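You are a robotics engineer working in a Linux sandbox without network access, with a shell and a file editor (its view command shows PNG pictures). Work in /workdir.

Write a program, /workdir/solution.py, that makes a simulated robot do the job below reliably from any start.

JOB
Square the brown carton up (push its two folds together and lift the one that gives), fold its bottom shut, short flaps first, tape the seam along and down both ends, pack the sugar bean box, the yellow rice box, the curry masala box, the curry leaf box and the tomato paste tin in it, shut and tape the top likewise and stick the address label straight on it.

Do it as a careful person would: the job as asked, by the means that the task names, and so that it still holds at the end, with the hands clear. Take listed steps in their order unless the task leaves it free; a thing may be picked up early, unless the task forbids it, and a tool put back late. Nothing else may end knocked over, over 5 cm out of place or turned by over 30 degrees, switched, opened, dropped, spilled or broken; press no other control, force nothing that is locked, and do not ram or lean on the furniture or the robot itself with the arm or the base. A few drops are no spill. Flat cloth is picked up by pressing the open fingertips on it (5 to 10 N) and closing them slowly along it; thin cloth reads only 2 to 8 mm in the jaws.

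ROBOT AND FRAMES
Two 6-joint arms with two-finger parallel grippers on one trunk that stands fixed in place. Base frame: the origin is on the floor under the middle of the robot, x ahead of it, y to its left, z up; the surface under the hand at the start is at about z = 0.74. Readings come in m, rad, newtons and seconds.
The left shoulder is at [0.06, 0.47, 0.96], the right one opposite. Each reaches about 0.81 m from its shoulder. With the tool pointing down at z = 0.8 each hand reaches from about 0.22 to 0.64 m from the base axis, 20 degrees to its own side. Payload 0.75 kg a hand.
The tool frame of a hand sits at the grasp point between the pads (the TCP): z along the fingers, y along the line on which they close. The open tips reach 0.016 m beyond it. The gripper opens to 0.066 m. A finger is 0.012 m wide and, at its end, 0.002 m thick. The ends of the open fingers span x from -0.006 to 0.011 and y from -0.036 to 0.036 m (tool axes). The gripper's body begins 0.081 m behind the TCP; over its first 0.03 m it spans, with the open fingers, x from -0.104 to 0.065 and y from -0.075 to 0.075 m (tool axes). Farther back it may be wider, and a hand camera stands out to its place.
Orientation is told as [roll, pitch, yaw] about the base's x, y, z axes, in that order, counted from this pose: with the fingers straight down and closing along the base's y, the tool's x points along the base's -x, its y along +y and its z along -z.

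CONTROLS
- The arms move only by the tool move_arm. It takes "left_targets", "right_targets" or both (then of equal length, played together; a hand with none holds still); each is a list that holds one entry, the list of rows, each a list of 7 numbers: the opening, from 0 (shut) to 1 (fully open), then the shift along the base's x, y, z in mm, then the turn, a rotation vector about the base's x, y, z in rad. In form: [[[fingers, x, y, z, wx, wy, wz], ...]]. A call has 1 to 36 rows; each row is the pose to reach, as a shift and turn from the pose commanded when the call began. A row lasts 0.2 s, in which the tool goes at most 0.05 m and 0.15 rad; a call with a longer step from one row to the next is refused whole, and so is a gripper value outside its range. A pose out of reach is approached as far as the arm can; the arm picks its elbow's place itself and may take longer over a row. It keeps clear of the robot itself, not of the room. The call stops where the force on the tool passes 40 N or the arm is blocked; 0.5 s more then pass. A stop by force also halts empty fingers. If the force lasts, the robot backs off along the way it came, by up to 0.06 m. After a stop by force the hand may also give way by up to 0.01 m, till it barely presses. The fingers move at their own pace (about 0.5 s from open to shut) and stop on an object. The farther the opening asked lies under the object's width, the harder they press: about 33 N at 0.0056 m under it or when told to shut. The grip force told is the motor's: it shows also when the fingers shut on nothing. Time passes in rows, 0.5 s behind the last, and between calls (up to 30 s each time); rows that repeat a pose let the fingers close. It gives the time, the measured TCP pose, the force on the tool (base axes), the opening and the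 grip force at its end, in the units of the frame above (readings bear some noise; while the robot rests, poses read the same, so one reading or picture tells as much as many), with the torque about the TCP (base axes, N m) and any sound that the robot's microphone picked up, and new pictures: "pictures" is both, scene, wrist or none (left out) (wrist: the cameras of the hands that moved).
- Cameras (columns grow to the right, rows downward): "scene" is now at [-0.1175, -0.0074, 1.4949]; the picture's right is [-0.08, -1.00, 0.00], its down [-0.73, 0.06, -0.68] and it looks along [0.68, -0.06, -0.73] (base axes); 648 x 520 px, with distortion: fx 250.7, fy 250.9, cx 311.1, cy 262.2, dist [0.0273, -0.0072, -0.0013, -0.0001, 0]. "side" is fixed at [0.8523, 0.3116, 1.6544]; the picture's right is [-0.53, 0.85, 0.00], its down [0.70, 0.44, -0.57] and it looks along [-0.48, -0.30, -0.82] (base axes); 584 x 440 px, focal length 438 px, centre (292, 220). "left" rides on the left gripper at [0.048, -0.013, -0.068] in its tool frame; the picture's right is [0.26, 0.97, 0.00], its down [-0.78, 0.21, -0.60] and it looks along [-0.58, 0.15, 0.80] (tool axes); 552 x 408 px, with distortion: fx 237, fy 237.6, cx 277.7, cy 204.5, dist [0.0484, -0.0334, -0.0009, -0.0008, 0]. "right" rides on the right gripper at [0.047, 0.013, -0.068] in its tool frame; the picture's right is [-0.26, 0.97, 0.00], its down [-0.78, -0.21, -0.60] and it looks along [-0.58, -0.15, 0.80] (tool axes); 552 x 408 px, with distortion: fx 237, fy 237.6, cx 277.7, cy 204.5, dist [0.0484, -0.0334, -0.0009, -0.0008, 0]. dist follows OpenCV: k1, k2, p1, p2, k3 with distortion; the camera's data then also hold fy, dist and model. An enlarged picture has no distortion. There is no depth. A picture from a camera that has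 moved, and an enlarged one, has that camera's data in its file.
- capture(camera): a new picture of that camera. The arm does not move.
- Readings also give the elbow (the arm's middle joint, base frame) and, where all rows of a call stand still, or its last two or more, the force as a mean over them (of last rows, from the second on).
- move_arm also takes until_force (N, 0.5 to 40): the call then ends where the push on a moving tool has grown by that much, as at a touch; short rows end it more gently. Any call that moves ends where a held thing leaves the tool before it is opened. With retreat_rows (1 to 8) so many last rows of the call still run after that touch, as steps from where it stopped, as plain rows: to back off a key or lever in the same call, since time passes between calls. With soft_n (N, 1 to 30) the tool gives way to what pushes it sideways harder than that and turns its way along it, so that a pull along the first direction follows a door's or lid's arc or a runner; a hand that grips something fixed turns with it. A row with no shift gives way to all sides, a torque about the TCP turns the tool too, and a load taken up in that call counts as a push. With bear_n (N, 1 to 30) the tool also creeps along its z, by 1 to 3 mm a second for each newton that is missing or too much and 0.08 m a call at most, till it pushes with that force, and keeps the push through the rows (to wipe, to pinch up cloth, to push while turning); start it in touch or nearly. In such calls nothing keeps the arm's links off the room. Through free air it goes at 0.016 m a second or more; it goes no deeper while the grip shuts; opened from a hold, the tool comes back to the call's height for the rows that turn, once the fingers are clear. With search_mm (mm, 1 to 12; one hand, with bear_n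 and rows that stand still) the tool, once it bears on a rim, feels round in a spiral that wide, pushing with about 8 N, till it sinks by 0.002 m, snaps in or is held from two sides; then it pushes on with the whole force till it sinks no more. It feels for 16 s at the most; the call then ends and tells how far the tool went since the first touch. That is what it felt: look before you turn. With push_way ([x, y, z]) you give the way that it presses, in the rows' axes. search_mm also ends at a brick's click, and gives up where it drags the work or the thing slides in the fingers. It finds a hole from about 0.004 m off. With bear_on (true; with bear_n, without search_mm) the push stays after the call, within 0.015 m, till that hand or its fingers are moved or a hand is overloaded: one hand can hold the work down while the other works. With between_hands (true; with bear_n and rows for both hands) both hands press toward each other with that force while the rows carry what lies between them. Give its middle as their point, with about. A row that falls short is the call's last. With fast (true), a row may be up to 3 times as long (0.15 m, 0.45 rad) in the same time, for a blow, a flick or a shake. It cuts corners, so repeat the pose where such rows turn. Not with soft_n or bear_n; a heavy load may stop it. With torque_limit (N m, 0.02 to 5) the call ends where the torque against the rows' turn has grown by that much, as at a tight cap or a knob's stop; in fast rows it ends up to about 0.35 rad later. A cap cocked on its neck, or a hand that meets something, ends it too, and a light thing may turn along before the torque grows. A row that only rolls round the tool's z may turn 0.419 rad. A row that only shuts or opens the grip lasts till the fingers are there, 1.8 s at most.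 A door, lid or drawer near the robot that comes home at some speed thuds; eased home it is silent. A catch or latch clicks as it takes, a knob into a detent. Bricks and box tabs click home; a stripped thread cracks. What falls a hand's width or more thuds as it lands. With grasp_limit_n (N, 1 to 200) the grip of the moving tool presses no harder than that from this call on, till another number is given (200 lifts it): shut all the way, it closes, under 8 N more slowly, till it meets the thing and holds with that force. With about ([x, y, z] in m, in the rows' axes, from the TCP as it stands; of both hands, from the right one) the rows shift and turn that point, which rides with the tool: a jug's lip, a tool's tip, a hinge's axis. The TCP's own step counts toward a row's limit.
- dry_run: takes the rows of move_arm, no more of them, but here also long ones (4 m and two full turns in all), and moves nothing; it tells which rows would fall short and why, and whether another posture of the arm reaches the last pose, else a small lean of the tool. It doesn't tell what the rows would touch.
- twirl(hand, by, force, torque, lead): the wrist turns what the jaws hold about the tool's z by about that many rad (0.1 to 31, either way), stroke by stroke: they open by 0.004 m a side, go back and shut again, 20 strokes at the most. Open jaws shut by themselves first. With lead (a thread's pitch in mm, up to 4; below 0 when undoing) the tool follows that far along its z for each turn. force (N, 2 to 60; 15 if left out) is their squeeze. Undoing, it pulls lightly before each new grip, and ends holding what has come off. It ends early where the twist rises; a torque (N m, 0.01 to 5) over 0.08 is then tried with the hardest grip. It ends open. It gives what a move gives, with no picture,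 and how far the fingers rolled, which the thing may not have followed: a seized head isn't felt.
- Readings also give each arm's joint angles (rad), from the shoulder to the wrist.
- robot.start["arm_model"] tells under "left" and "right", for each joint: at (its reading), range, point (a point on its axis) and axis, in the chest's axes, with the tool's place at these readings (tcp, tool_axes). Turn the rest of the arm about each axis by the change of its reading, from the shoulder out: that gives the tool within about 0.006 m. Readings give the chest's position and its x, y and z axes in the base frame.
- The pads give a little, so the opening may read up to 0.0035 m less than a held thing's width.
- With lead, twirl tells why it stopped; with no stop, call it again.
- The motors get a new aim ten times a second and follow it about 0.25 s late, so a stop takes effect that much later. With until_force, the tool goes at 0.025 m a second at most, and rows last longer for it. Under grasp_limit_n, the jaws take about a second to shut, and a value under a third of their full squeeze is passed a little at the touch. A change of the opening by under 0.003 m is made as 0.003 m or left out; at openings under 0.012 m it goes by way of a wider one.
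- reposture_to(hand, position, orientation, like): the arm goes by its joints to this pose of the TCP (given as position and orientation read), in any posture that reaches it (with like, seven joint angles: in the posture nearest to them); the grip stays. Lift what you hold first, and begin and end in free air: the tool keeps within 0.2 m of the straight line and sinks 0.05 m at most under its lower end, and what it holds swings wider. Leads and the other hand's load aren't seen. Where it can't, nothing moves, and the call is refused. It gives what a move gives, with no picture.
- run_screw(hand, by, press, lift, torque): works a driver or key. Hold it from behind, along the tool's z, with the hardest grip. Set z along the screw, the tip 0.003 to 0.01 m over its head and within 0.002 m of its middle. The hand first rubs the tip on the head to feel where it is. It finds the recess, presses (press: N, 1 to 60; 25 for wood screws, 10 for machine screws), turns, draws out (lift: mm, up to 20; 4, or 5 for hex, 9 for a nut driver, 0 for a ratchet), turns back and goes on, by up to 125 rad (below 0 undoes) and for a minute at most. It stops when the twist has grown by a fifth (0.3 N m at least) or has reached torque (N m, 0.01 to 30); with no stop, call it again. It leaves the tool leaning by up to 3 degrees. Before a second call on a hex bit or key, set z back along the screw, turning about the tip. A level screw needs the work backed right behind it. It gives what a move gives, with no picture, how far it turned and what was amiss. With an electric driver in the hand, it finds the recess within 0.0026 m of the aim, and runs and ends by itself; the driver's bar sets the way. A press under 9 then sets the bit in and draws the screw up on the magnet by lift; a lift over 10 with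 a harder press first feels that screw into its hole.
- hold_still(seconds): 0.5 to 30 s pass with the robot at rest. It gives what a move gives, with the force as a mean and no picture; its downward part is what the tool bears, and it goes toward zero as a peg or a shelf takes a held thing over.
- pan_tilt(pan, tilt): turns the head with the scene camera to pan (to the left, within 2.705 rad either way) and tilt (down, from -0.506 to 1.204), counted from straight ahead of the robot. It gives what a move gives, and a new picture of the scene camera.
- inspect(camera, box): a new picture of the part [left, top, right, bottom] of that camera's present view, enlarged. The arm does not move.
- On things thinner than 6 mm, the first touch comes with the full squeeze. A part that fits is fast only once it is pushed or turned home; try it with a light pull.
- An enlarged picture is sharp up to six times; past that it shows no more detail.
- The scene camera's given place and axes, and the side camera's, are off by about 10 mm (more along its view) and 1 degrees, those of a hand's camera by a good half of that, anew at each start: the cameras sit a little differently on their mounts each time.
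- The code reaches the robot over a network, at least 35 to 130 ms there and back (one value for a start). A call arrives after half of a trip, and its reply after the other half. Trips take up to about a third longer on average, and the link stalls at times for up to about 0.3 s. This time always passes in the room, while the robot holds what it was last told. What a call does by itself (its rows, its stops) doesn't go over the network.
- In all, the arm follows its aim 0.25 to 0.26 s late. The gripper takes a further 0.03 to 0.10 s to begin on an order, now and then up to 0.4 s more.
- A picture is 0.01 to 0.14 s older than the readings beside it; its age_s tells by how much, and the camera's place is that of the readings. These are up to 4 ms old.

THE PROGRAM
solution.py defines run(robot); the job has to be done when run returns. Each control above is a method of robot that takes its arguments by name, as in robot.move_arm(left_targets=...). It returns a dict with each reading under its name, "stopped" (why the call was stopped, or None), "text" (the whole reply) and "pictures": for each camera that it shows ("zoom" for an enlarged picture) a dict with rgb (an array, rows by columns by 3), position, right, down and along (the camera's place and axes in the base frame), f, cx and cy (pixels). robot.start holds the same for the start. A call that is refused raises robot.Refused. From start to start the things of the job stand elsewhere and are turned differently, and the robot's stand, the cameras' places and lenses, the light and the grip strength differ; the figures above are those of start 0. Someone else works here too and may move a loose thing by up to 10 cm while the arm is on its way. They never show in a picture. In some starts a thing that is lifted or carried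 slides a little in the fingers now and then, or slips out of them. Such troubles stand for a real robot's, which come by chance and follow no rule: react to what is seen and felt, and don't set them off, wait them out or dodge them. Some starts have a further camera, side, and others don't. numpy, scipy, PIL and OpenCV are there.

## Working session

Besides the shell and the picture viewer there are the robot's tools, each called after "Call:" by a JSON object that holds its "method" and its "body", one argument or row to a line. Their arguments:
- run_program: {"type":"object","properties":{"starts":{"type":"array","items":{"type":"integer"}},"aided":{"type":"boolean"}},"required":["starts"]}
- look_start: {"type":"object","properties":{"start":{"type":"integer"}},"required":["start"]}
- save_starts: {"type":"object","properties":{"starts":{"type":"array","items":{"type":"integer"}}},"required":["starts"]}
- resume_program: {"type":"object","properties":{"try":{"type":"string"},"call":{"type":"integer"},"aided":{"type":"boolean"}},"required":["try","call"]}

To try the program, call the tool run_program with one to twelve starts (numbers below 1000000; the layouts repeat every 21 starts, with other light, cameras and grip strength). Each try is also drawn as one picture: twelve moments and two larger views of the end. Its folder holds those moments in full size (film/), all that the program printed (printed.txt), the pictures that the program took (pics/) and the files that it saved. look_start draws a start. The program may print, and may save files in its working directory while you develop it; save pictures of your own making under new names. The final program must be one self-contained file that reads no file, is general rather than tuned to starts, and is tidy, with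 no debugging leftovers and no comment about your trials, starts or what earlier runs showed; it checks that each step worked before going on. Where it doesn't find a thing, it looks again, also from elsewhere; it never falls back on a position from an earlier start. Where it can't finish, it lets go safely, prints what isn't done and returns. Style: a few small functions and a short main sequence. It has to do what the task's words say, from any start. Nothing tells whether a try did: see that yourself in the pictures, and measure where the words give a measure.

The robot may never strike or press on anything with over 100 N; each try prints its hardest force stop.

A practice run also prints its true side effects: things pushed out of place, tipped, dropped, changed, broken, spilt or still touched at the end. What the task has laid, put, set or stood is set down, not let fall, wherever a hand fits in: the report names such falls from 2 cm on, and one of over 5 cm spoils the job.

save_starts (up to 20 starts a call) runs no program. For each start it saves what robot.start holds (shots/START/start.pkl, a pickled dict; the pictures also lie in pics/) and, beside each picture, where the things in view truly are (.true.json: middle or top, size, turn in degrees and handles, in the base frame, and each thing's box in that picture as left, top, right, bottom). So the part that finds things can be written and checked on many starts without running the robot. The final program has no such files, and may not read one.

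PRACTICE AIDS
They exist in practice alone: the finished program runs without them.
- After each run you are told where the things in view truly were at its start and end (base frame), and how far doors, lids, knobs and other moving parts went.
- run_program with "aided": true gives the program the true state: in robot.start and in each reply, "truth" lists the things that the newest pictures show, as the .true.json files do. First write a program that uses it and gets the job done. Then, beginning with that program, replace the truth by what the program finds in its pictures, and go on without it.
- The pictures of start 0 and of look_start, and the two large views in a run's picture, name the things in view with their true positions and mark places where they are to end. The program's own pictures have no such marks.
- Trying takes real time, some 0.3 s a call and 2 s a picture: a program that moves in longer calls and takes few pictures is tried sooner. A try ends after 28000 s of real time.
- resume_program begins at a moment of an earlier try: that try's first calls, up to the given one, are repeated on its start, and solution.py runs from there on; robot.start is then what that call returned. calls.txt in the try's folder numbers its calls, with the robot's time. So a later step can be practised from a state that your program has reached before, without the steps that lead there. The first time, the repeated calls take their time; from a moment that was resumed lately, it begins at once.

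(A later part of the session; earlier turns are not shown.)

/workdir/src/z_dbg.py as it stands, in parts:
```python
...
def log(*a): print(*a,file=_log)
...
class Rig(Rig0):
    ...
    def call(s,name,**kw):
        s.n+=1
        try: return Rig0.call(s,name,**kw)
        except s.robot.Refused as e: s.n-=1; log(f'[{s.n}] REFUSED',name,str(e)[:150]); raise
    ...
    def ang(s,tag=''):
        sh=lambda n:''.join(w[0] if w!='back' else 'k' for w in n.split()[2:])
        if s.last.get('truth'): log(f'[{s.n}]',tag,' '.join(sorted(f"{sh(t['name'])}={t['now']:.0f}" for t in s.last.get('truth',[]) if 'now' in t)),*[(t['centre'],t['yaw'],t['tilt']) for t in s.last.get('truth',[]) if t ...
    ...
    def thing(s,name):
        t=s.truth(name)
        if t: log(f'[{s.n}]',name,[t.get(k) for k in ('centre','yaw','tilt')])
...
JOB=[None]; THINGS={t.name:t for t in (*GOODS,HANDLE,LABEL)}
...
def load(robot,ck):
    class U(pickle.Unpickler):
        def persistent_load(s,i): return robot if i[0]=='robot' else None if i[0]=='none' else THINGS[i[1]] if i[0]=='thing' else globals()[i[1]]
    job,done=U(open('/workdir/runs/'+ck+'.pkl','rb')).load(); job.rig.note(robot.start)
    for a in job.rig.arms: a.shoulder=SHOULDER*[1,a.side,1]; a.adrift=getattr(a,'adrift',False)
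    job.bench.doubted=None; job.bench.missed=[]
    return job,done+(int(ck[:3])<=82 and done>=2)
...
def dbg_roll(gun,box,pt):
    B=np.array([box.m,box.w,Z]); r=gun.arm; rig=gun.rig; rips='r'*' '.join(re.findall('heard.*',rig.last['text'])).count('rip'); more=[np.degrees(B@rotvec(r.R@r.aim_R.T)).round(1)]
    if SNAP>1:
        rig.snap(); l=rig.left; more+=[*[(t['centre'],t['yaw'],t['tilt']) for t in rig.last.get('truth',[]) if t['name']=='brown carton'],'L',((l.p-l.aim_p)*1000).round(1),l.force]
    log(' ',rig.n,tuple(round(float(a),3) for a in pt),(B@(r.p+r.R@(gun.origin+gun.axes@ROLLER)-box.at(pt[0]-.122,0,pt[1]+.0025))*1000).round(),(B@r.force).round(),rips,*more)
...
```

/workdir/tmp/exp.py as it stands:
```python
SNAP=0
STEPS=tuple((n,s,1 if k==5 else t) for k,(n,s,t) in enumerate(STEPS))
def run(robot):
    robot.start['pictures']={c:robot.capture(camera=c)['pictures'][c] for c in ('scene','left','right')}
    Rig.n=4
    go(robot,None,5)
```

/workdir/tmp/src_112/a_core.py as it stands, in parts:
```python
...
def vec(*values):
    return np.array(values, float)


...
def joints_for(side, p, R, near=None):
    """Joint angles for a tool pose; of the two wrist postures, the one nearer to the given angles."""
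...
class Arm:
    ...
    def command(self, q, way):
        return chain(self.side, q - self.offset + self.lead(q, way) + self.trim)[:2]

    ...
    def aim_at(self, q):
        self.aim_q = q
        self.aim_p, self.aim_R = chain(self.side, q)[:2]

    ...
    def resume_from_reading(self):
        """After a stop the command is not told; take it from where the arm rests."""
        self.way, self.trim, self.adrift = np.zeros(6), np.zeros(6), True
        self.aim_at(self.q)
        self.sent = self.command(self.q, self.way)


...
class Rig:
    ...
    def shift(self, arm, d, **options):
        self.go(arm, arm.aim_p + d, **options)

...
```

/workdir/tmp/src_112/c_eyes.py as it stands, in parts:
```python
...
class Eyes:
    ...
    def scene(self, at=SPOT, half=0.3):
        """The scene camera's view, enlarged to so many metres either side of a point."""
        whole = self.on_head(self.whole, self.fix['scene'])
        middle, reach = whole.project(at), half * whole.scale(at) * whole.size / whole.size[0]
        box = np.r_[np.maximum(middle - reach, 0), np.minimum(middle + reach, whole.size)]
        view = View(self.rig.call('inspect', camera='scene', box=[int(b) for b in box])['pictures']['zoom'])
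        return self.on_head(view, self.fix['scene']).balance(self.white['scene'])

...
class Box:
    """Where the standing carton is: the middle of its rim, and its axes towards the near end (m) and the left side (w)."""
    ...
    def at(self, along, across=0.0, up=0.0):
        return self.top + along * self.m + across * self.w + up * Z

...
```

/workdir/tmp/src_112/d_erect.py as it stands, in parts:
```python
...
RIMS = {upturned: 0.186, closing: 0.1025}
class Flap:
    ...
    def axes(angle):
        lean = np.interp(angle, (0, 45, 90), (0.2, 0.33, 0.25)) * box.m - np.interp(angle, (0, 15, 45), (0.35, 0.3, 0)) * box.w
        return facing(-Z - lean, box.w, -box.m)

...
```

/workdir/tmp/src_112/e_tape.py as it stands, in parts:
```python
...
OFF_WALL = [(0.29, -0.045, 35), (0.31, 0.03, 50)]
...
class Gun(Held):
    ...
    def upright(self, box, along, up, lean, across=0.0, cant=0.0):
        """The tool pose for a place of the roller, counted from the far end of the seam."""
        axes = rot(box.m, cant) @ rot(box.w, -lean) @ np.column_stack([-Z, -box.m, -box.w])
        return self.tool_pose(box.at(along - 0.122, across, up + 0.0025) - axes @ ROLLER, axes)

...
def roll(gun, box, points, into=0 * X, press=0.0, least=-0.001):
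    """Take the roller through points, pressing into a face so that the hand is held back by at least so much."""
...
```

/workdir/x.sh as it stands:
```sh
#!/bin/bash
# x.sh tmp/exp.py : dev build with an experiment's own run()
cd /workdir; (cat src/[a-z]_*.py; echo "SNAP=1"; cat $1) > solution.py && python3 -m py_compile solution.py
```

```bash
cd /workdir; ls runs/113_start131/v*_gun.pkl | head -4; cat > tmp/pre.py <<'E'
def enter(robot,ck,gunfile,prev,pt,n):
    job,done=load(robot,ck); JOB[0]=job; rig,gun=job.rig,job.gun; rig.n=n
    d=pickle.load(open('/workdir/runs/'+gunfile,'rb')); gun.origin,gun.axes=d['origin'],d['axes']
    box=Box(job.carton,RIMS[upturned]); a=rig.right; a.grip=0; a.load=(4.0,gun.origin+gun.axes@vec(0.11,0.005,0))
    q0=joints_for(1,*gun.upright(box,*prev),a.q); q=joints_for(1,*gun.upright(box,*pt),a.q)
    a.aim_at(q); a.way=np.clip((q-q0)/.0015,-1,1); a.trim=np.zeros(6); a.sent=a.command(q,a.way); a.adrift=False
    rig.left.resume_from_reading(); dbg_roll(gun,box,pt)
    return job,rig,gun,box
def ripped(rig):
    r='rip' in rig.sounds; rig.sounds=''; return r
E
cat tmp/pre.py > tmp/exp.py; cat >> tmp/exp.py <<'E'
def run(robot):
    job,rig,gun,box=enter(robot,'113_start131/ck166',sorted(f[14:] for f in __import__('glob').glob('/workdir/runs/113_start131/v*_gun.pkl'))[1],(.226,-.018,58),(.226,-.035,58),232)
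    job.eyes.scene(box.at(.122,0,-.03),.06); rig.thing('gun'); rig.ang()
    rig.call('inspect',camera='side',box=[230,130,350,220])
    rig.sounds=''
    for name,pts in (('same',[(.226,-.012,58),(.226,-.035,58)]),('harder',[(.218,-.035,58),(.218,-.012,58),(.218,-.035,58)]),
                     ('lean',[(.226,-.035,66),(.226,-.012,66),(.226,-.035,66)]),('high',[(.226,-.002,62),(.226,-.035,62)])):
        log(name); roll(gun,box,pts)
        if ripped(rig): break
    job.eyes.scene(box.at(.122,0,-.03),.06)
E
./x.sh tmp/exp.py
```

```text
runs/113_start131/v198_gun.pkl
runs/113_start131/v201_gun.pkl
runs/113_start131/v293_gun.pkl
runs/113_start131/v296_gun.pkl
```

Call:
{"method": "resume_program", "body": {
  "try": "113_start131",
  "call": 232,
  "aided": true
}}

```text
start 131: the program ran to its end; ended at 367 s after 21 calls; force stops 0; side effects: pk carton back bottom is still touched; pk gun is still touched; picture: runs/123_start131/film.png
truly, at the start (base frame, m): brown carton middle [0.451, 0.085, 0.742], turned -81.0 degrees; sugar bean box middle [0.434, 0.272, 0.761], turned -175.0 degrees; brown carton inside top [0.407, 0.078, 0.828], turned -81.0 degrees; yellow rice box middle [0.271, 0.239, 0.761], turned -56.0 degrees; curry masala box middle [0.317, 0.415, 0.755], turned 169.0 degrees; curry leaf box middle [0.436, 0.432, 0.754], turned 42.0 degrees; tomato paste tin middle [0.244, -0.338, 0.759], turned -107.0 degrees; address label middle [0.675, 0.171, 0.815], turned -126.0 degrees; brown carton front bottom flap middle [0.358, 0.071, 0.742], turned to 0.0 degrees (shut 90.0, open 0.0); brown carton back bottom flap middle [0.384, -0.097, 0.752], turned to 0.0 degrees (shut 90.0, open 0.0); brown carton left bottom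 flap middle [0.357, 0.106, 0.749], turned to 0.0 degrees (shut 90.0, open 0.0); brown carton back wall middle [0.477, -0.083, 0.752], turned to 178.0 degrees (shut 90.0, open 0.0); brown carton left wall middle [0.446, 0.12, 0.749], turned to 2.0 degrees (shut 90.0, open 0.0); brown carton front top flap middle [0.544, 0.099, 0.742], turned to 0.0 degrees (shut 90.0, open 0.0); brown carton back top flap middle [0.569, -0.069, 0.752], turned to 0.0 degrees (shut 90.0, open 0.0); brown carton left top flap middle [0.535, 0.133, 0.749], turned to 0.0 degrees (shut 90.0, open 0.0)
truly, at the end (base frame, m): brown carton middle [0.355, -0.147, 0.876], turned -20.0 degrees; sugar bean box middle [0.434, 0.272, 0.761], turned -175.0 degrees; brown carton inside top [0.385, -0.066, 0.921], turned -20.0 degrees; yellow rice box middle [0.271, 0.239, 0.761], turned -56.0 degrees; curry masala box middle [0.317, 0.415, 0.755], turned 169.0 degrees; curry leaf box middle [0.436, 0.432, 0.754], turned 42.0 degrees; tomato paste tin middle [0.244, -0.338, 0.759], turned -107.0 degrees; address label middle [0.675, 0.171, 0.815], turned -126.0 degrees; brown carton back bottom flap middle [0.406, -0.027, 0.926], turned to 90.3 degrees (shut 90.0, open 0.0); red tape gun middle [0.189, 0.023, 1.003], turned -21.0 degrees; brown carton back wall middle [0.421, 0.014, 0.876], turned to 92.3 degrees (shut 90.0, open 0.0); brown carton front bottom flap middle [0.37, -0.107, 0.927], turned to 89.9 degrees (shut 90.0, open 0.0); brown carton left bottom flap middle [0.314, -0.041, 0.922], turned to 90.6 degrees (shut 90.0, open 0.0); brown carton back top flap middle [0.423, 0.018, 0.783], turned to -6.1 degrees (shut 90.0, open 0.0); brown carton left wall middle [0.274, -0.024, 0.876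], turned to 87.7 degrees (shut 90.0, open 0.0); brown carton front top flap middle [0.357, -0.142, 0.782], turned to 7.3 degrees (shut 90.0, open 0.0)
truly, parts that move: brown carton front bottom flap turns from 90 (shut) to 0 (open) degrees: 0 at the start, -1.5 to 90.3 on the way, 89.9 at the end; brown carton back bottom flap turns from 90 (shut) to 0 (open) degrees: 0 at the start, -1.5 to 90.3 on the way, 90.3 at the end; brown carton left bottom flap turns from 90 (shut) to 0 (open) degrees: 0 at the start, -0.7 to 150 on the way, 90.6 at the end; brown carton back wall turns from 90 (shut) to 0 (open) degrees: 178 at the start, 45 to 178 on the way, 92.3 at the end; brown carton left wall turns from 90 (shut) to 0 (open) degrees: 2 at the start, 2 to 135 on the way, 87.7 at the end; brown carton front top flap turns from 90 (shut) to 0 (open) degrees: 0 at the start, -0.1 to 8.7 on the way, 7.3 at the end; brown carton back top flap turns from 90 (shut) to 0 (open) degrees: 0 at the start, -6.5 to 2.6 on the way, -6.1 at the end; brown carton left top flap turns from 90 (shut) to 0 (open) degrees: 0 at the start, 0 to 0 on the way, -0 at the end
```

```bash
cd /workdir; grep -v slack runs/123_start131/log.txt | cut -c1-200; python3 mont.py 123_start131 'pics/*_zoom.png' 3 640
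```

```text
  232 (0.226, -0.035, 58.0) [18.  4. -6.] [ 8.  1. -0.]  [-2.3  2.5  1.3]
[233] gun [[0.192, 0.021, 1.013], -19.0, 92]
[233]  fbf=90 ftf=9 kbf=90 ktf=-6 kw=92 lbf=91 lw=88 ([0.353, -0.147, 0.876], -21.0, 90)
same
  236 (0.226, -0.012, 58.0) [16.  5. -3.] [ 6.  1. -8.]  [-2.8  2.7  0.6]
  238 (0.226, -0.035, 58.0) [15.  6. -7.] [ 7.  1. -0.]  [-2.1  2.3  1.1]
harder
  240 (0.218, -0.035, 58.0) [20.  6. -6.] [11.  8. -5.]  [-2.7  2.9  0.6]
  241 (0.218, -0.012, 58.0) [20.  7. -5.] [ 7.  2. -9.]  [-3.5  3.2  0.3]
  243 (0.218, -0.035, 58.0) [20.  5. -8.] [ 8. -0. -0.]  [-2.6  3.   0.8]
lean
  244 (0.226, -0.035, 66.0) [13.  4. -6.] [-0. -6. -4.]  [-2.2  2.1  0.8]
  246 (0.226, -0.012, 66.0) [13.  6. -2.] [ 5.  1. -9.]  [-3.   2.3  0.9]
  248 (0.226, -0.035, 66.0) [13.  4. -5.] [ 7. -0. -1.]  [-2.1  1.8  1.3]
high
  250 (0.226, -0.002, 62.0) [12.  6. -2.] [ 5.  1. -8.]  [-2.6  2.   0.9]
  252 (0.226, -0.035, 62.0) [12.  5. -6.] [ 5. -1. -2.]  [-2.   1.8  0.9]
/workdir/runs/123_start131 3
```

View /workdir/tmp/m.png

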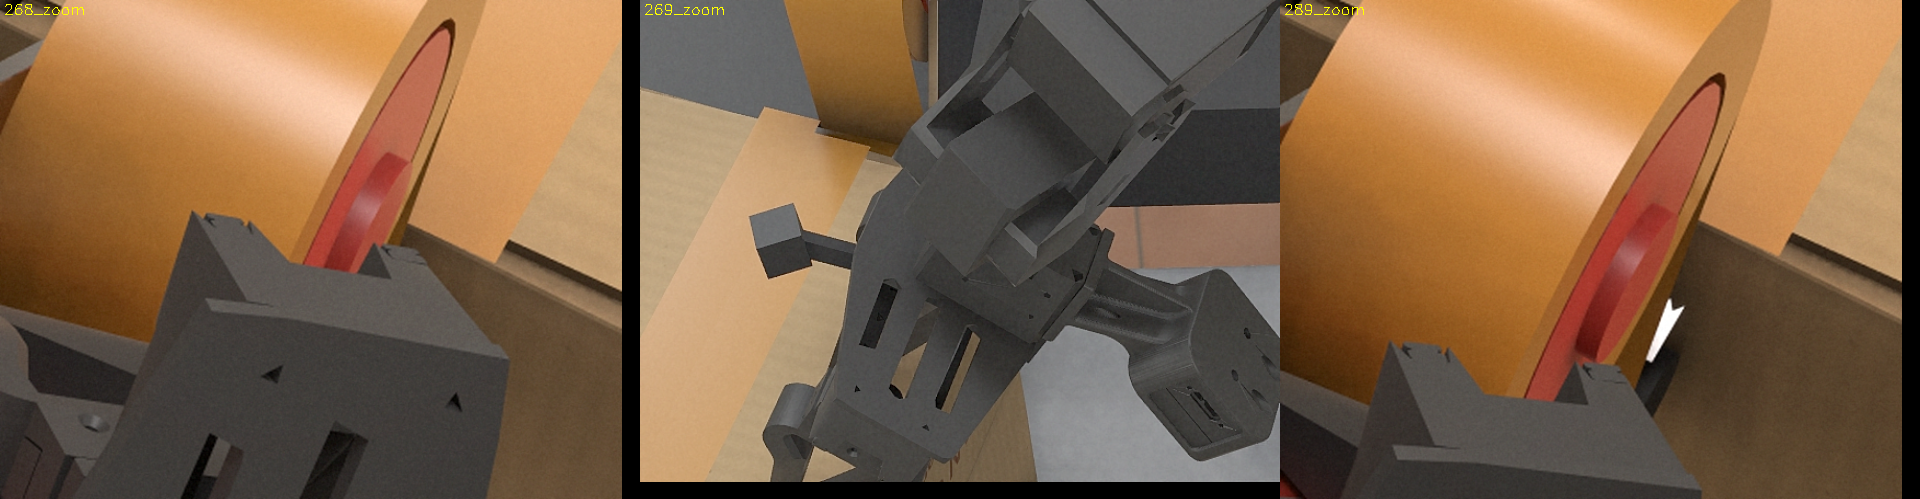

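```bash
cd /workdir; cat tmp/pre.py > tmp/exp.py; cat >> tmp/exp.py <<'E'
def run(robot):
    job,rig,gun,box=enter(robot,'113_start131/ck166','113_start131/v201_gun.pkl',(.226,-.018,58),(.226,-.035,58),232)
    rig.sounds=''
    for name,pts in (('yaw?',[]),('over',[(.226,-.01,58),(.226,.004,58),(.226,.012,55),(.226,.0,55),(.226,-.006,55),(.236,-.006,55),(.244,-.008,58),(.244,-.016,58),(.236,-.02,58),(.226,-.024,58),(.226,-.04,58)]),):
        log(name)
        if pts: roll(gun,box,pts)
    job.eyes.scene(box.at(.122,0,-.03),.06)
    roll(gun,box,[(.226,-.058,57)]+OFF_WALL); rig.shift(rig.right,-.12*box.w); job.eyes.scene(box.at(.122,0,-.02),.06)
E
./x.sh tmp/exp.py
```

```text
(no output)
```

```bash
cd /workdir && ls runs | tail -30 && wc -l solution.py tmp/solution_120.py && cat tmp/exp.py | head -120
```

```text
112_start128
112_start129
112_start131
112_start132
112_start133
112_start134
112_start135
113_start128
113_start131
114_start128
115_start128
116_start128
117_start128
118_start131
119_start128
120_start136
120_start137
120_start138
120_start139
120_start140
120_start141
120_start142
120_start143
120_start144
120_start145
120_start146
120_start147
121_start147
122_start137
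123_start131
  2365 solution.py
  2184 tmp/solution_120.py
  4549 total
def enter(robot,ck,gunfile,prev,pt,n):
    job,done=load(robot,ck); JOB[0]=job; rig,gun=job.rig,job.gun; rig.n=n
    d=pickle.load(open('/workdir/runs/'+gunfile,'rb')); gun.origin,gun.axes=d['origin'],d['axes']
    box=Box(job.carton,RIMS[upturned]); a=rig.right; a.grip=0; a.load=(4.0,gun.origin+gun.axes@vec(0.11,0.005,0))
    q0=joints_for(1,*gun.upright(box,*prev),a.q); q=joints_for(1,*gun.upright(box,*pt),a.q)
    a.aim_at(q); a.way=np.clip((q-q0)/.0015,-1,1); a.trim=np.zeros(6); a.sent=a.command(q,a.way); a.adrift=False
    rig.left.resume_from_reading(); dbg_roll(gun,box,pt)
    return job,rig,gun,box
def ripped(rig):
    r='rip' in rig.sounds; rig.sounds=''; return r
def run(robot):
    job,rig,gun,box=enter(robot,'113_start131/ck166','113_start131/v201_gun.pkl',(.226,-.018,58),(.226,-.035,58),232)
    rig.sounds=''
    for name,pts in (('yaw?',[]),('over',[(.226,-.01,58),(.226,.004,58),(.226,.012,55),(.226,.0,55),(.226,-.006,55),(.236,-.006,55),(.244,-.008,58),(.244,-.016,58),(.236,-.02,58),(.226,-.024,58),(.226,-.04,58)]),):
        log(name)
        if pts: roll(gun,box,pts)
    job.eyes.scene(box.at(.122,0,-.03),.06)
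    roll(gun,box,[(.226,-.058,57)]+OFF_WALL); rig.shift(rig.right,-.12*box.w); job.eyes.scene(box.at(.122,0,-.02),.06)
```

```bash
cd /workdir && cat src/e_tape.py
```

```text
# ---------------------------------------------------------------- taping

ROLLER = vec(0.232, -0.036, 0.003)
GUN_WIDTH, GUN_DEPTH = 0.022, 0.029
CARRY = vec(0.2, -0.45, 2.3, 0, 0.5, -2.6)

# Places of the roller: along the seam, above it, the handle's lean, and a shift and cant that offset the arm's sideways give.
BEFORE_WALL = (-0.016, -0.04, 3)
ON_FAR_WALL = [(0.016, up, 3, 0.004) for up in (-0.04, -0.012)]
ON_SEAM = [(along, -0.011, lean, -0.006, cant) for along, lean, cant in ((0.08, 10, 3.3), (0.16, 15, 3.3), (0.24, 25, 2.5))]
ROUND_NEAR_EDGE = [(0.256, -0.002, 25), (0.27, -0.004, 30), (0.274, -0.008, 45), (0.266, -0.016, 58), (0.248, -0.016, 58)]
ON_NEAR_WALL = [(0.226, -0.018, 58), (0.226, -0.035, 58), (0.226, -0.058, 57),
                (0.228, -0.058, 50), (0.231, -0.058, 44), (0.234, -0.058, 38), (0.238, -0.058, 32)]
OFF_WALL = [(0.29, -0.045, 35), (0.31, 0.03, 50)]


class Held:
    """A thing in a hand, with its origin and axes in the tool's."""

    def tool_pose(self, origin, axes):
        R = axes @ self.axes.T
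        return origin - R @ self.origin, R


class Gun(Held):
    """The tape gun, for the right hand. Its axes: along the handle, towards the roll, and up as it lies."""

    def __init__(self, rig, eyes):
        self.rig, self.eyes, self.arm = rig, eyes, rig.right
        self.pose = self.home = self.side = None
        self.touched = False

    def seek(self):
        """Find the gun; its home is where someone else last put it."""
        last = vec(0.42, -0.36, TABLE) if self.pose is None else on_table([0.06 * X], self.pose)[0]
        pose, self.side = self.eyes.seek('tape gun', find_gun, 0.3, [last], PLACES[::-1])
        if self.home is None or (not self.touched and moved(self.pose, pose, 0.05) > 0.025):
            self.home = pose
        self.pose, self.touched = pose, False
        log('gun lies', pose, self.side, 'home', self.home); self.rig.thing('gun')  #D

    @staticmethod
    def roomy(pose):
        """The pose, moved ahead if the leaning hand would have no room between the gun and the robot's stand."""
        return pose + (0.335 - pose[0]) * heading(pose[2]) if pose[0] < 0.32 else pose

    def lead_by_handle(self, way, speed):
        """Pinch the handle from above at the first pose of a way, either way round, follow the way and let go."""
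        rig, arm = self.rig, self.arm
        ways = [[(p, R @ about_z(about)) for p, R in [(way[0][0] - 0.06 * way[0][1][:, 2], way[0][1])] + way] for about in (0, np.pi)]
        way = max(ways, key=lambda way: min(arm.posture(way)[1], 0.2))
        rig.reach(arm, way, 0.8, height=1.03)
        self.touched = True
        closing = way[1][1][:, 1]
        rig.pinch({arm: way[1:2]}, GUN_WIDTH * norm(closing[:2]) + GUN_DEPTH * abs(closing[2]))
        rig.move({arm: way[2:]}, speed=speed, spin=0.5)
        rig.show('led', arm); rig.snap(); rig.thing('gun')  #D
        let_go(rig, arm)
        self.seek()

    def turn_over(self, goal):
        """Lift the gun by its handle's end till it hangs, turn it, and tip it over its roller to lie hub up, heading for the goal."""
        def hand(at, yaw, lean=0):
            return at, about_z(yaw) @ rot(Y, -lean) @ DOWN

        arm, length, start = self.arm, 0.283, on_table([vec(-0.04, 0, GUN_LEVEL)], self.pose)[0]
        end = on_table([vec((0.28 - goal[0]) / np.cos(goal[2]), 0, GUN_LEVEL + 0.004)], goal)[0]
        half_turn, high = np.pi * (self.side < 0), TABLE + length + 0.05
        arc = [hand(end + length * ((1 - np.cos(a)) * heading(goal[2]) + (np.sin(a) - 0.1 * np.sin(a) ** 4) * Z), goal[2], 25 * np.sin(a))
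               for a in np.radians(np.linspace(90, 0, 10))]
        lifted, middle = (arm.within(vec(*at[:2], high), 0.45) for at in (start, (start + arc[0][0]) / 2))
        stretch = np.arcsin(min(norm(start - arm.within(start, 0.55)) / 0.2, 0.7)) * np.cross(arm.outward(start), Z)
        spin = wrap(goal[2] + half_turn - self.pose[2])
        self.lead_by_handle([(start, turn(stretch) @ hand(start, self.pose[2])[1]), hand(lifted, self.pose[2])]
                            + [hand(middle, self.pose[2] + t * spin) for t in (0.25, 0.5, 0.75, 1)]
                            + [(p, R @ about_z(half_turn)) for p, R in [(vec(*arc[0][0][:2], high), arc[0][1])] + arc], 0.07)

    def bring(self, goal):
        """Get the lying gun to a pose, hub up."""
        if self.side < 0 or abs(wrap(goal[2] - self.pose[2])) > 0.7 or norm((self.pose - self.arm.shoulder)[:2]) > 0.56:
            self.turn_over(goal)
        if self.side > 0 and moved(self.pose, goal, 0.05) > 0.015:
            self.lead_by_handle([(vec(*pose[:2], TABLE + GUN_LEVEL), about_z(pose[2]) @ DOWN) for pose in (self.pose, goal)], 0.04)
        if self.side < 0 or moved(self.pose, goal, 0.05) > 0.025:
            raise Failed('the tape gun did not get to its place')

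    def bring_home(self):
        self.seek()
        self.bring(self.home)

    def upright(self, box, along, up, lean, across=0.0, cant=0.0):
        """The tool pose for a place of the roller, counted from the far end of the seam."""
        axes = rot(box.m, cant) @ rot(box.w, -lean) @ np.column_stack([-Z, -box.m, -box.w])
        return self.tool_pose(box.at(along - 0.122, across, up + 0.0025) - axes @ ROLLER, axes)

    def roller(self, p, R):
        return p + R @ (self.origin + self.axes @ ROLLER)

    def lag(self, way):
        arm = self.arm
        return (self.roller(arm.aim_p, arm.aim_R) - self.roller(arm.p, arm.R)) @ way

    def lying(self, pose):
        """The hand's pose on the lying gun, and a posture above it from which the wrist can turn the gun upright."""
        origin, axes = vec(*pose[:2], TABLE + GUN_LEVEL), about_z(pose[2])
        for tilt in (0, 3, -3, 6, -6, 9, -9, 12, -12):
            p, R = self.tool_pose(origin, rot(axes[:, 0], tilt) @ axes)
            q, margin = self.arm.posture([(p + 0.05 * Z, R), (p, R)], lambda q: q[3] + q[5] < 0)
            if margin > 0.07:
                return p, R, q
        raise Failed('the tape gun is out of reach')

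    def take(self):
        """Grip the handle leaning, so that it comes to rest against the palm."""
        rig, arm = self.rig, self.arm
        self.seek()
        self.bring(self.roomy(self.home))
        self.axes = tool(rot(Y, -44) @ -Z, -Y).T
        self.origin = self.axes @ vec(-0.04, 0, 0.006)
        p, R, q = self.lying(self.pose)
        rig.go(arm, grip=0.8)
        rig.assume(arm, CARRY)
        rig.assume(arm, q)
        rig.go(arm, p, R, speed=0.08, free=True)
        seen, support = track_gun(self.eyes.scene(vec(*self.pose[:2], TABLE) + 0.06 * heading(self.pose[2]), 0.2), self.pose)
        log('gun at hand', self.pose, seen, round(support, 2)); rig.thing('gun')  #D
        if support < 0.3 or moved(self.pose, seen, 0.05) > 0.015:
            raise Failed('the tape gun has been moved')
        self.touched = True
        rig.pinch({arm: [(p, R)]}, GUN_WIDTH)
        arm.load = (4.0, self.origin + self.axes @ vec(0.11, 0.005, 0))
        rig.shift(arm, 0.05 * Z, speed=0.06)
        rig.sweep(arm, CARRY)
        self.origin, self.axes = rot(Y, -5) @ self.origin, rot(Y, -5) @ self.axes
        if not arm.holds(GUN_WIDTH):
            raise Failed('the tape gun slipped')

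    def measure(self):
        """See how the gun has settled in the fingers; gives how much of its outline was found."""
        arm = self.arm

        def held(x):
            return turn(x[3:]) @ self.origin + x[:3], turn(x[3:]) @ self.axes

        def shape(x):
            origin, axes = held(x)
            return [arm.p + (origin + part @ axes.T) @ arm.R.T for part in GUN_RED]

        view = self.eyes.scene(np.concatenate(shape(np.zeros(6))).mean(0), 0.2)
        x, support = fit([view], [view.colour(*RED, value=0.15)], shape, np.zeros(6), vec(0.004, 0.002, 0.004, 0.01, 0.1, 0.01),
                         (0.025, 0.012, 0.006, 0.004))
        dbg_gun(self, view, shape(x), held(x), x, support)  #D
        self.origin, self.axes = held(x)
        return support

    def put_down(self):
        rig, arm = self.rig, self.arm
        p, R, q = self.lying(self.roomy(self.home))
        rig.sweep(arm, CARRY)
        rig.sweep(arm, q)
        rig.go(arm, p + 0.012 * Z, speed=0.06, free=True)
        rig.settle(arm)
        with contextlib.suppress(Failed):
            rig.go(arm, p - 0.003 * Z, speed=0.03)
            arm.load = NO_LOAD
            rig.go(arm, p)
        arm.load = NO_LOAD
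        rig.snap(); rig.thing('gun'); rig.show('down', arm)  #D
        rig.go(arm, grip=0.8, hold=2)
        rig.shift(arm, 0.06 * Z, speed=0.08)
        rig.park(arm)


def roll(gun, box, points, into=0 * X, press=0.0, least=-0.001):
    """Take the roller through points, pressing into a face so that the hand is held back by at least so much."""
    rig, arm, deeper = gun.rig, gun.arm, 0.0

    def to(point):
        p, R = gun.upright(box, *point)
        rig.go(arm, p + deeper * into, R, speed=0.04, spin=0.4, hold=1)
        dbg_roll(gun, box, point)  #D
        if norm(gun.lag(np.eye(3))) > 0.04:
            raise Failed('the roller is stuck')

    to(points[0])
    if gun.lag(into) < least:
        raise Failed('the roller does not bear on the carton')
    missing = press - gun.lag(into)
    if missing > 0.001:
        deeper = min(missing + 0.001, 0.01)
        to(points[0])
    for point in points[1:]:
        to(point)


def climb_edge(gun, box):
    """Roll up over the far edge and bear down just behind it, since the tape parts where it is left to span a long gap.

    The carton may have slid where its wall is felt late, and the soft arm may hang low."""
    wall, hang = (gun.roller(gun.arm.p, gun.arm.R) - box.at(-0.122)) @ box.m, np.clip(gun.lag(Z), 0, 0.01)
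    landing = 0.007 + max(wall, 0) / 2
    roll(gun, box, [(wall + 0.016, hang - 0.003, 4), (landing, 0.018 + hang / 2, 8)])
    roll(gun, box, [(landing + 0.011, *ON_SEAM[0][1:]), ON_SEAM[0]], -Z, 0.017, least=0.008)


def start_tape(rig, box, gun):
    """Roll the tape up the far wall and onto the seam, while the left hand holds the flaps."""
    p, R = gun.upright(box, -0.034, -0.04, 3)
    rig.sweep(gun.arm, joints_for(gun.arm.side, vec(p[0] - 0.05, p[1] - 0.17, max(p[2] + 0.04, 1.08)), R))
    gun.measure()
    rig.go(gun.arm, *gun.upright(box, -0.034, -0.04, 3), speed=0.1, free=True)
    rig.settle(gun.arm)
    if gun.measure() < 0.3:
        raise Failed('the tape gun does not sit right in the hand')
    rig.sounds = ''
    roll(gun, box, [BEFORE_WALL])
    roll(gun, box, ON_FAR_WALL, box.m, 0.021, least=0.003)
    climb_edge(gun, box)
    if 'rip' not in rig.sounds or 'snap' in rig.sounds:
        raise Failed('the tape did not take hold')


def finish_tape(rig, box, gun):
    """Roll the tape along the seam and down the near wall and cut it; the left hand makes way and pins the carton."""
    left = rig.left
    pin, R = by_tip(box.at(-0.03, 0.058, 0.0025), facing(-Z - 0.4 * box.w - 0.1 * box.m, box.m, box.w), 0)
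    rig.shift(left, 0.05 * Z, speed=0.06)
    rig.shift(left, 0.2 * box.w + 0.04 * Z)
    rig.glide(left, pin + 0.06 * Z + 0.17 * box.w + 0.08 * box.m, R)
    roll(gun, box, ON_SEAM, -Z, 0.017)
    rig.go(left, pin + 0.03 * Z, free=True)
    rig.go(left, pin - 0.027 * Z, speed=0.05)
    rig.show('pin', left); rig.snap(); rig.ang()  #D
    roll(gun, box, ROUND_NEAR_EDGE)
    torn = 'snap' in rig.sounds
    roll(gun, box, ON_NEAR_WALL, -box.m, 0.016)
    rig.show('pinned', left); rig.snap(); rig.ang()  #D
    roll(gun, box, OFF_WALL)
    if torn:
        raise Failed('the tape tore')


def leave_seam(rig, box, gun):
    """Lift both hands off the carton and bring the gun round to its side."""
    left, right = rig.arms
    roller = gun.roller(right.p, right.R) - box.at(-LENGTH / 2)
    behind_wall = roller @ box.m < 0 and roller[2] < 0
    off = -0.15 * box.w - (0.02 + right.lag(box.m)) * box.m if behind_wall else np.clip(0.09 - roller[2], 0, 0.09) * Z
    rig.move({left: [(left.aim_p + 0.095 * Z,)], right: [(right.aim_p + off,)]}, speed=0.08)
    rig.park(left)
    rig.go(right, vec(0.36, -0.28, 1.17), gun.upright(box, 0, 0, 3)[1])


def tape_shows(view, box, end):
    """Whether the wall at one end of the seam (1 near, -1 far) has the tape's stronger colour well down."""
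    def saturation(down, *across):
        points = [box.at(end * (LENGTH + CARD) / 2, side * a, -down) for a in across for side in (1, -1)]
        return np.median(sample(view.saturation, view.project(vec(*points))))

    log('tape', end, [round(float(saturation(d, 0.004, 0.012) - saturation(d, 0.05, 0.06)), 2) for d in (0.005, 0.015, 0.025, 0.035, 0.045, 0.055, 0.065)]); dbg_wall(view, box, end)  #D
    return all(saturation(down, 0.004, 0.012) > saturation(down, 0.05, 0.06) + 0.06 for down in (0.015, 0.03))


def check_tape(job, shape):
    job.see(shape, (90, 90), (90, 55))
    box = Box(job.carton, RIMS[shape])
    dbg_tape(job, shape)  #D
    view = job.eyes.scene(box.top, 0.2)
    log('shut', round(float(box.lightness(view, 0)), 2))  #D
    if box.lightness(view, 0) < 1:
        raise Failed('the tape does not hold the flaps')
    far = job.eyes.glance(job.rig.right, box.at(-LENGTH / 2, 0, -0.025), 0.6 * box.m + 0.3 * box.w - 0.8 * Z, 0.2)
    if not tape_shows(view, box, 1) & tape_shows(far, box, -1):
        raise Failed('the tape does not run down both ends')


def see_held(job, shape):
    """Where the carton stands while the left hand holds it shut, since the hand may have shoved it."""
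    view = job.eyes.scene(Box(job.carton, RIMS[shape]).top, 0.3)
    seen, support = fit([view], [card_mask(view)], shape, np.r_[job.carton[:3], SHUT[:2]], vec(0.02, 0.02, 0.1, 0.01, 0.01))
    log('held', ((seen - job.carton)[:3] * [1000, 1000, 57.3]).round(1), round(support, 2)); job.rig.ang()  #D
    if support > 0.3 and moved(job.carton[:3], seen[:3], 0.12) > 0.009:
        job.carton = seen
    return Box(job.carton, RIMS[shape])


def tape_shut(job, shape):
    """Tape the seam that faces up."""
    rig, gun = job.rig, job.gun
    if rig.parked(rig.left):
        fold_long(job, shape)
    box = see_held(job, shape)
    rig.retry(gun.take, rig.right)
    try:
        if rig.left.lag(-Z) < 0.008:
            rig.shift(rig.left, -0.016 * Z, speed=0.05)
        start_tape(rig, box, gun)
        finish_tape(rig, box, gun)
    finally:
        with contextlib.suppress(Failed):
            leave_seam(rig, box, gun)
        for _ in range(3):
            if rig.right.holds(GUN_WIDTH):
                with contextlib.suppress(Failed):
                    gun.put_down()
        rig.withdraw()
    check_tape(job, shape)
```

Call:
{"method": "resume_program", "body": {
  "try": "113_start131",
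  "call": 232,
  "aided": true
}}

```text
start 131: the program crashed; ended at 362 s after 15 calls; force stops 0; side effects: pk carton back bottom is still touched; pk gun is still touched; picture: runs/124_start131/film.png
truly, at the start (base frame, m): brown carton middle [0.451, 0.085, 0.742], turned -81.0 degrees; sugar bean box middle [0.434, 0.272, 0.761], turned -175.0 degrees; brown carton inside top [0.407, 0.078, 0.828], turned -81.0 degrees; yellow rice box middle [0.271, 0.239, 0.761], turned -56.0 degrees; curry masala box middle [0.317, 0.415, 0.755], turned 169.0 degrees; curry leaf box middle [0.436, 0.432, 0.754], turned 42.0 degrees; tomato paste tin middle [0.244, -0.338, 0.759], turned -107.0 degrees; address label middle [0.675, 0.171, 0.815], turned -126.0 degrees; brown carton front bottom flap middle [0.358, 0.071, 0.742], turned to 0.0 degrees (shut 90.0, open 0.0); brown carton back bottom flap middle [0.384, -0.097, 0.752], turned to 0.0 degrees (shut 90.0, open 0.0); brown carton left bottom flap middle [0.357, 0.106, 0.749], turned to 0.0 degrees (shut 90.0, open 0.0); brown carton back wall middle [0.477, -0.083, 0.752], turned to 178.0 degrees (shut 90.0, open 0.0); brown carton left wall middle [0.446, 0.12, 0.749], turned to 2.0 degrees (shut 90.0, open 0.0); brown carton front top flap middle [0.544, 0.099, 0.742], turned to 0.0 degrees (shut 90.0, open 0.0); brown carton back top flap middle [0.569, -0.069, 0.752], turned to 0.0 degrees (shut 90.0, open 0.0); brown carton left top flap middle [0.535, 0.133, 0.749], turned to 0.0 degrees (shut 90.0, open 0.0)
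truly, at the end (base frame, m): brown carton middle [0.357, -0.148, 0.876], turned -20.0 degrees; sugar bean box middle [0.434, 0.272, 0.761], turned -175.0 degrees; brown carton inside top [0.387, -0.066, 0.921], turned -20.0 degrees; yellow rice box middle [0.271, 0.239, 0.761], turned -56.0 degrees; curry masala box middle [0.317, 0.415, 0.755], turned 169.0 degrees; curry leaf box middle [0.436, 0.432, 0.754], turned 42.0 degrees; tomato paste tin middle [0.244, -0.338, 0.759], turned -107.0 degrees; address label middle [0.675, 0.171, 0.815], turned -126.0 degrees; brown carton back bottom flap middle [0.407, -0.027, 0.926], turned to 90.3 degrees (shut 90.0, open 0.0); red tape gun middle [0.185, 0.029, 1.046], turned -19.0 degrees; brown carton back wall middle [0.422, 0.013, 0.876], turned to 92.3 degrees (shut 90.0, open 0.0); brown carton right bottom flap middle [0.464, -0.093, 0.921], turned to 92.0 degrees (shut 90.0, open 0.0); brown carton front bottom flap middle [0.372, -0.107, 0.927], turned to 89.9 degrees (shut 90.0, open 0.0); brown carton left bottom flap middle [0.315, -0.042, 0.922], turned to 90.6 degrees (shut 90.0, open 0.0); brown carton right wall middle [0.504, -0.108, 0.876], turned to 87.7 degrees (shut 90.0, open 0.0); brown carton back top flap middle [0.424, 0.018, 0.782], turned to -6.7 degrees (shut 90.0, open 0.0)
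truly, parts that move: brown carton front bottom flap turns from 90 (shut) to 0 (open) degrees: 0 at the start, 0 to 89.9 on the way, 89.9 at the end; brown carton back bottom flap turns from 90 (shut) to 0 (open) degrees: 0 at the start, 0 to 90.3 on the way, 90.3 at the end; brown carton left bottom flap turns from 90 (shut) to 0 (open) degrees: 0 at the start, 0 to 90.6 on the way, 90.6 at the end; brown carton back wall turns from 90 (shut) to 0 (open) degrees: 178 at the start, 92.3 to 178 on the way, 92.3 at the end; brown carton left wall turns from 90 (shut) to 0 (open) degrees: 2 at the start, 2 to 2 on the way, 2 at the end; brown carton front top flap turns from 90 (shut) to 0 (open) degrees: 0 at the start, 0 to 0 on the way, 0 at the end; brown carton back top flap turns from 90 (shut) to 0 (open) degrees: 0 at the start, -6.7 to 0 on the way, -6.7 at the end; brown carton left top flap turns from 90 (shut) to 0 (open) degrees: 0 at the start, 0 to 0 on the way, 0 at the end
Traceback (most recent call last):
  File "solution.py", line 2363, in run
    if pts: roll(gun,box,pts)
            ~~~~^^^^^^^^^^^^^
  File "solution.py", line 1607, in roll
    to(point)
    ~~^^^^^^^
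  File "solution.py", line 1597, in to
    raise Failed('the roller is stuck')
<run_path>.Failed: the roller is stuck
```

```bash
cd /workdir && ls runs/120_start138 runs/120_start138/film && cat mont.py
```

```text
runs/120_start138:
calls.txt
film
film.png
pics
printed.txt
solution.py

runs/120_start138/film:
00_0s.png
01_36s.png
02_76s.png
03_114s.png
04_173s.png
05_248s.png
06_311s.png
07_432s.png
08_597s.png
09_743s.png
10_869s.png
11_971s.png
import sys,glob,cv2,numpy as np,os
# mont.py run pattern cols width
run=sorted(glob.glob('/workdir/runs/*'),key=os.path.getmtime)[-1] if sys.argv[1]=='last' else glob.glob('/workdir/runs/'+sys.argv[1]+'*')[0]
fs=[]
for pat in sys.argv[2].split(','): fs+=sorted(glob.glob(run+'/'+(pat if '/' in pat else 'pics/'+pat)+('' if pat.endswith('g') else '*.png')))
cols=int(sys.argv[3]) if len(sys.argv)>3 else 3; W=int(sys.argv[4]) if len(sys.argv)>4 else 480; H=int(W*.78)
ims=[]
if os.path.exists('/workdir/tmp/m.png'): os.remove('/workdir/tmp/m.png')
for f in fs:
    im=cv2.imread(f)
    if os.environ.get('UP') and os.path.exists(f[:-4]+'.json'):
        import json; c=json.load(open(f[:-4]+'.json')); c=c.get('camera',c) if isinstance(c.get('camera'),dict) else c
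        a=np.degrees(np.arctan2(c['right'][2],-c['down'][2]))
        if abs(a)>8 and abs(c['along'][2])<.9: im=cv2.warpAffine(im,cv2.getRotationMatrix2D((im.shape[1]/2,im.shape[0]/2),a,1),im.shape[1::-1])
    k=min(W/im.shape[1],H/im.shape[0]); im=cv2.resize(im,None,fx=k,fy=k,interpolation=cv2.INTER_AREA)
    g=np.clip(110/max(im.mean(),1),1,1.8); im=np.clip(255*(im/255.)**(1/g**.8),0,255).astype(np.uint8)
    c=np.zeros((H,W,3),np.uint8); c[:im.shape[0],:im.shape[1]]=im[:H,:W]
    cv2.putText(c,os.path.basename(f)[:-4],(3,14),0,.5,(0,255,255),1); ims.append(c)
while len(ims)%cols: ims.append(np.zeros((H,W,3),np.uint8))
cv2.imwrite('/workdir/tmp/m.png',np.vstack([np.hstack(ims[i:i+cols]) for i in range(0,len(ims),cols)])); print(run,len(fs))
```

```bash
cd /workdir && cat runs/124_start131/log.txt | cut -c1-260; cp tmp/solution_120.py solution.py; python3 - <<'E'
import cv2,numpy as np
ims=[]
for s in range(136,148):
    im=cv2.imread(f'runs/120_start{s}/film.png'); print(s,im.shape)
E
```

```text
  232 (0.226, -0.035, 58.0) [18.  4. -6.] [ 8.  1. -0.]  [-2.3  2.5  1.3]
yaw?
over
[232] slack right 0.032
  234 (0.226, -0.01, 58.0) [16.  5. -2.] [ 6.  0. -8.]  [-2.7  2.7  0.6]
  235 (0.226, 0.004, 58.0) [16.  6. -3.] [ 6.  2. -8.]  [-2.9  2.7  0.6]
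  236 (0.226, 0.012, 55.0) [0. 6. 5.] [ 2.  2. -7.]  [-1.8  0.6  0.6]
[236] slack right 0.032
  238 (0.226, 0.0, 55.0) [-3.  5.  8.] [1. 0. 2.]  [-1.  -0.5  0.9]
  239 (0.226, -0.006, 55.0) [-5.  5. 11.] [2. 1. 3.]  [-1.  -1.1  1.1]
  240 (0.236, -0.006, 55.0) [-3.  5. 11.] [-5. -6. -3.]  [-1.2 -1.   0.8]
  241 (0.244, -0.008, 58.0) [1. 6. 8.] [-4. -4. -2.]  [-1.6 -0.2  0.8]
  242 (0.244, -0.016, 58.0) [ 2.  8. 14.] [6. 1. 6.]  [-1.2 -1.4  2.4]
[242] slack right 0.027
  244 (0.236, -0.02, 58.0) [ 6. 10. 20.] [9. 6. 4.]  [-2.4 -0.3  2.5]
  245 (0.226, -0.024, 58.0) [16. 14. 25.] [13.  6.  6.]  [-3.5  0.3  3.3]
[245] slack right 0.026
  247 (0.226, -0.04, 58.0) [17. 21. 34.] [17.  4. 17.]  [-3.1 -2.2  5.1]
136 (1000, 1280, 3)
137 (1000, 1280, 3)
138 (1000, 1280, 3)
139 (1000, 1280, 3)
140 (1000, 1280, 3)
141 (1000, 1280, 3)
142 (1000, 1280, 3)
143 (1000, 1280, 3)
144 (1000, 1280, 3)
145 (1000, 1280, 3)
146 (1000, 1280, 3)
147 (1000, 1280, 3)
```

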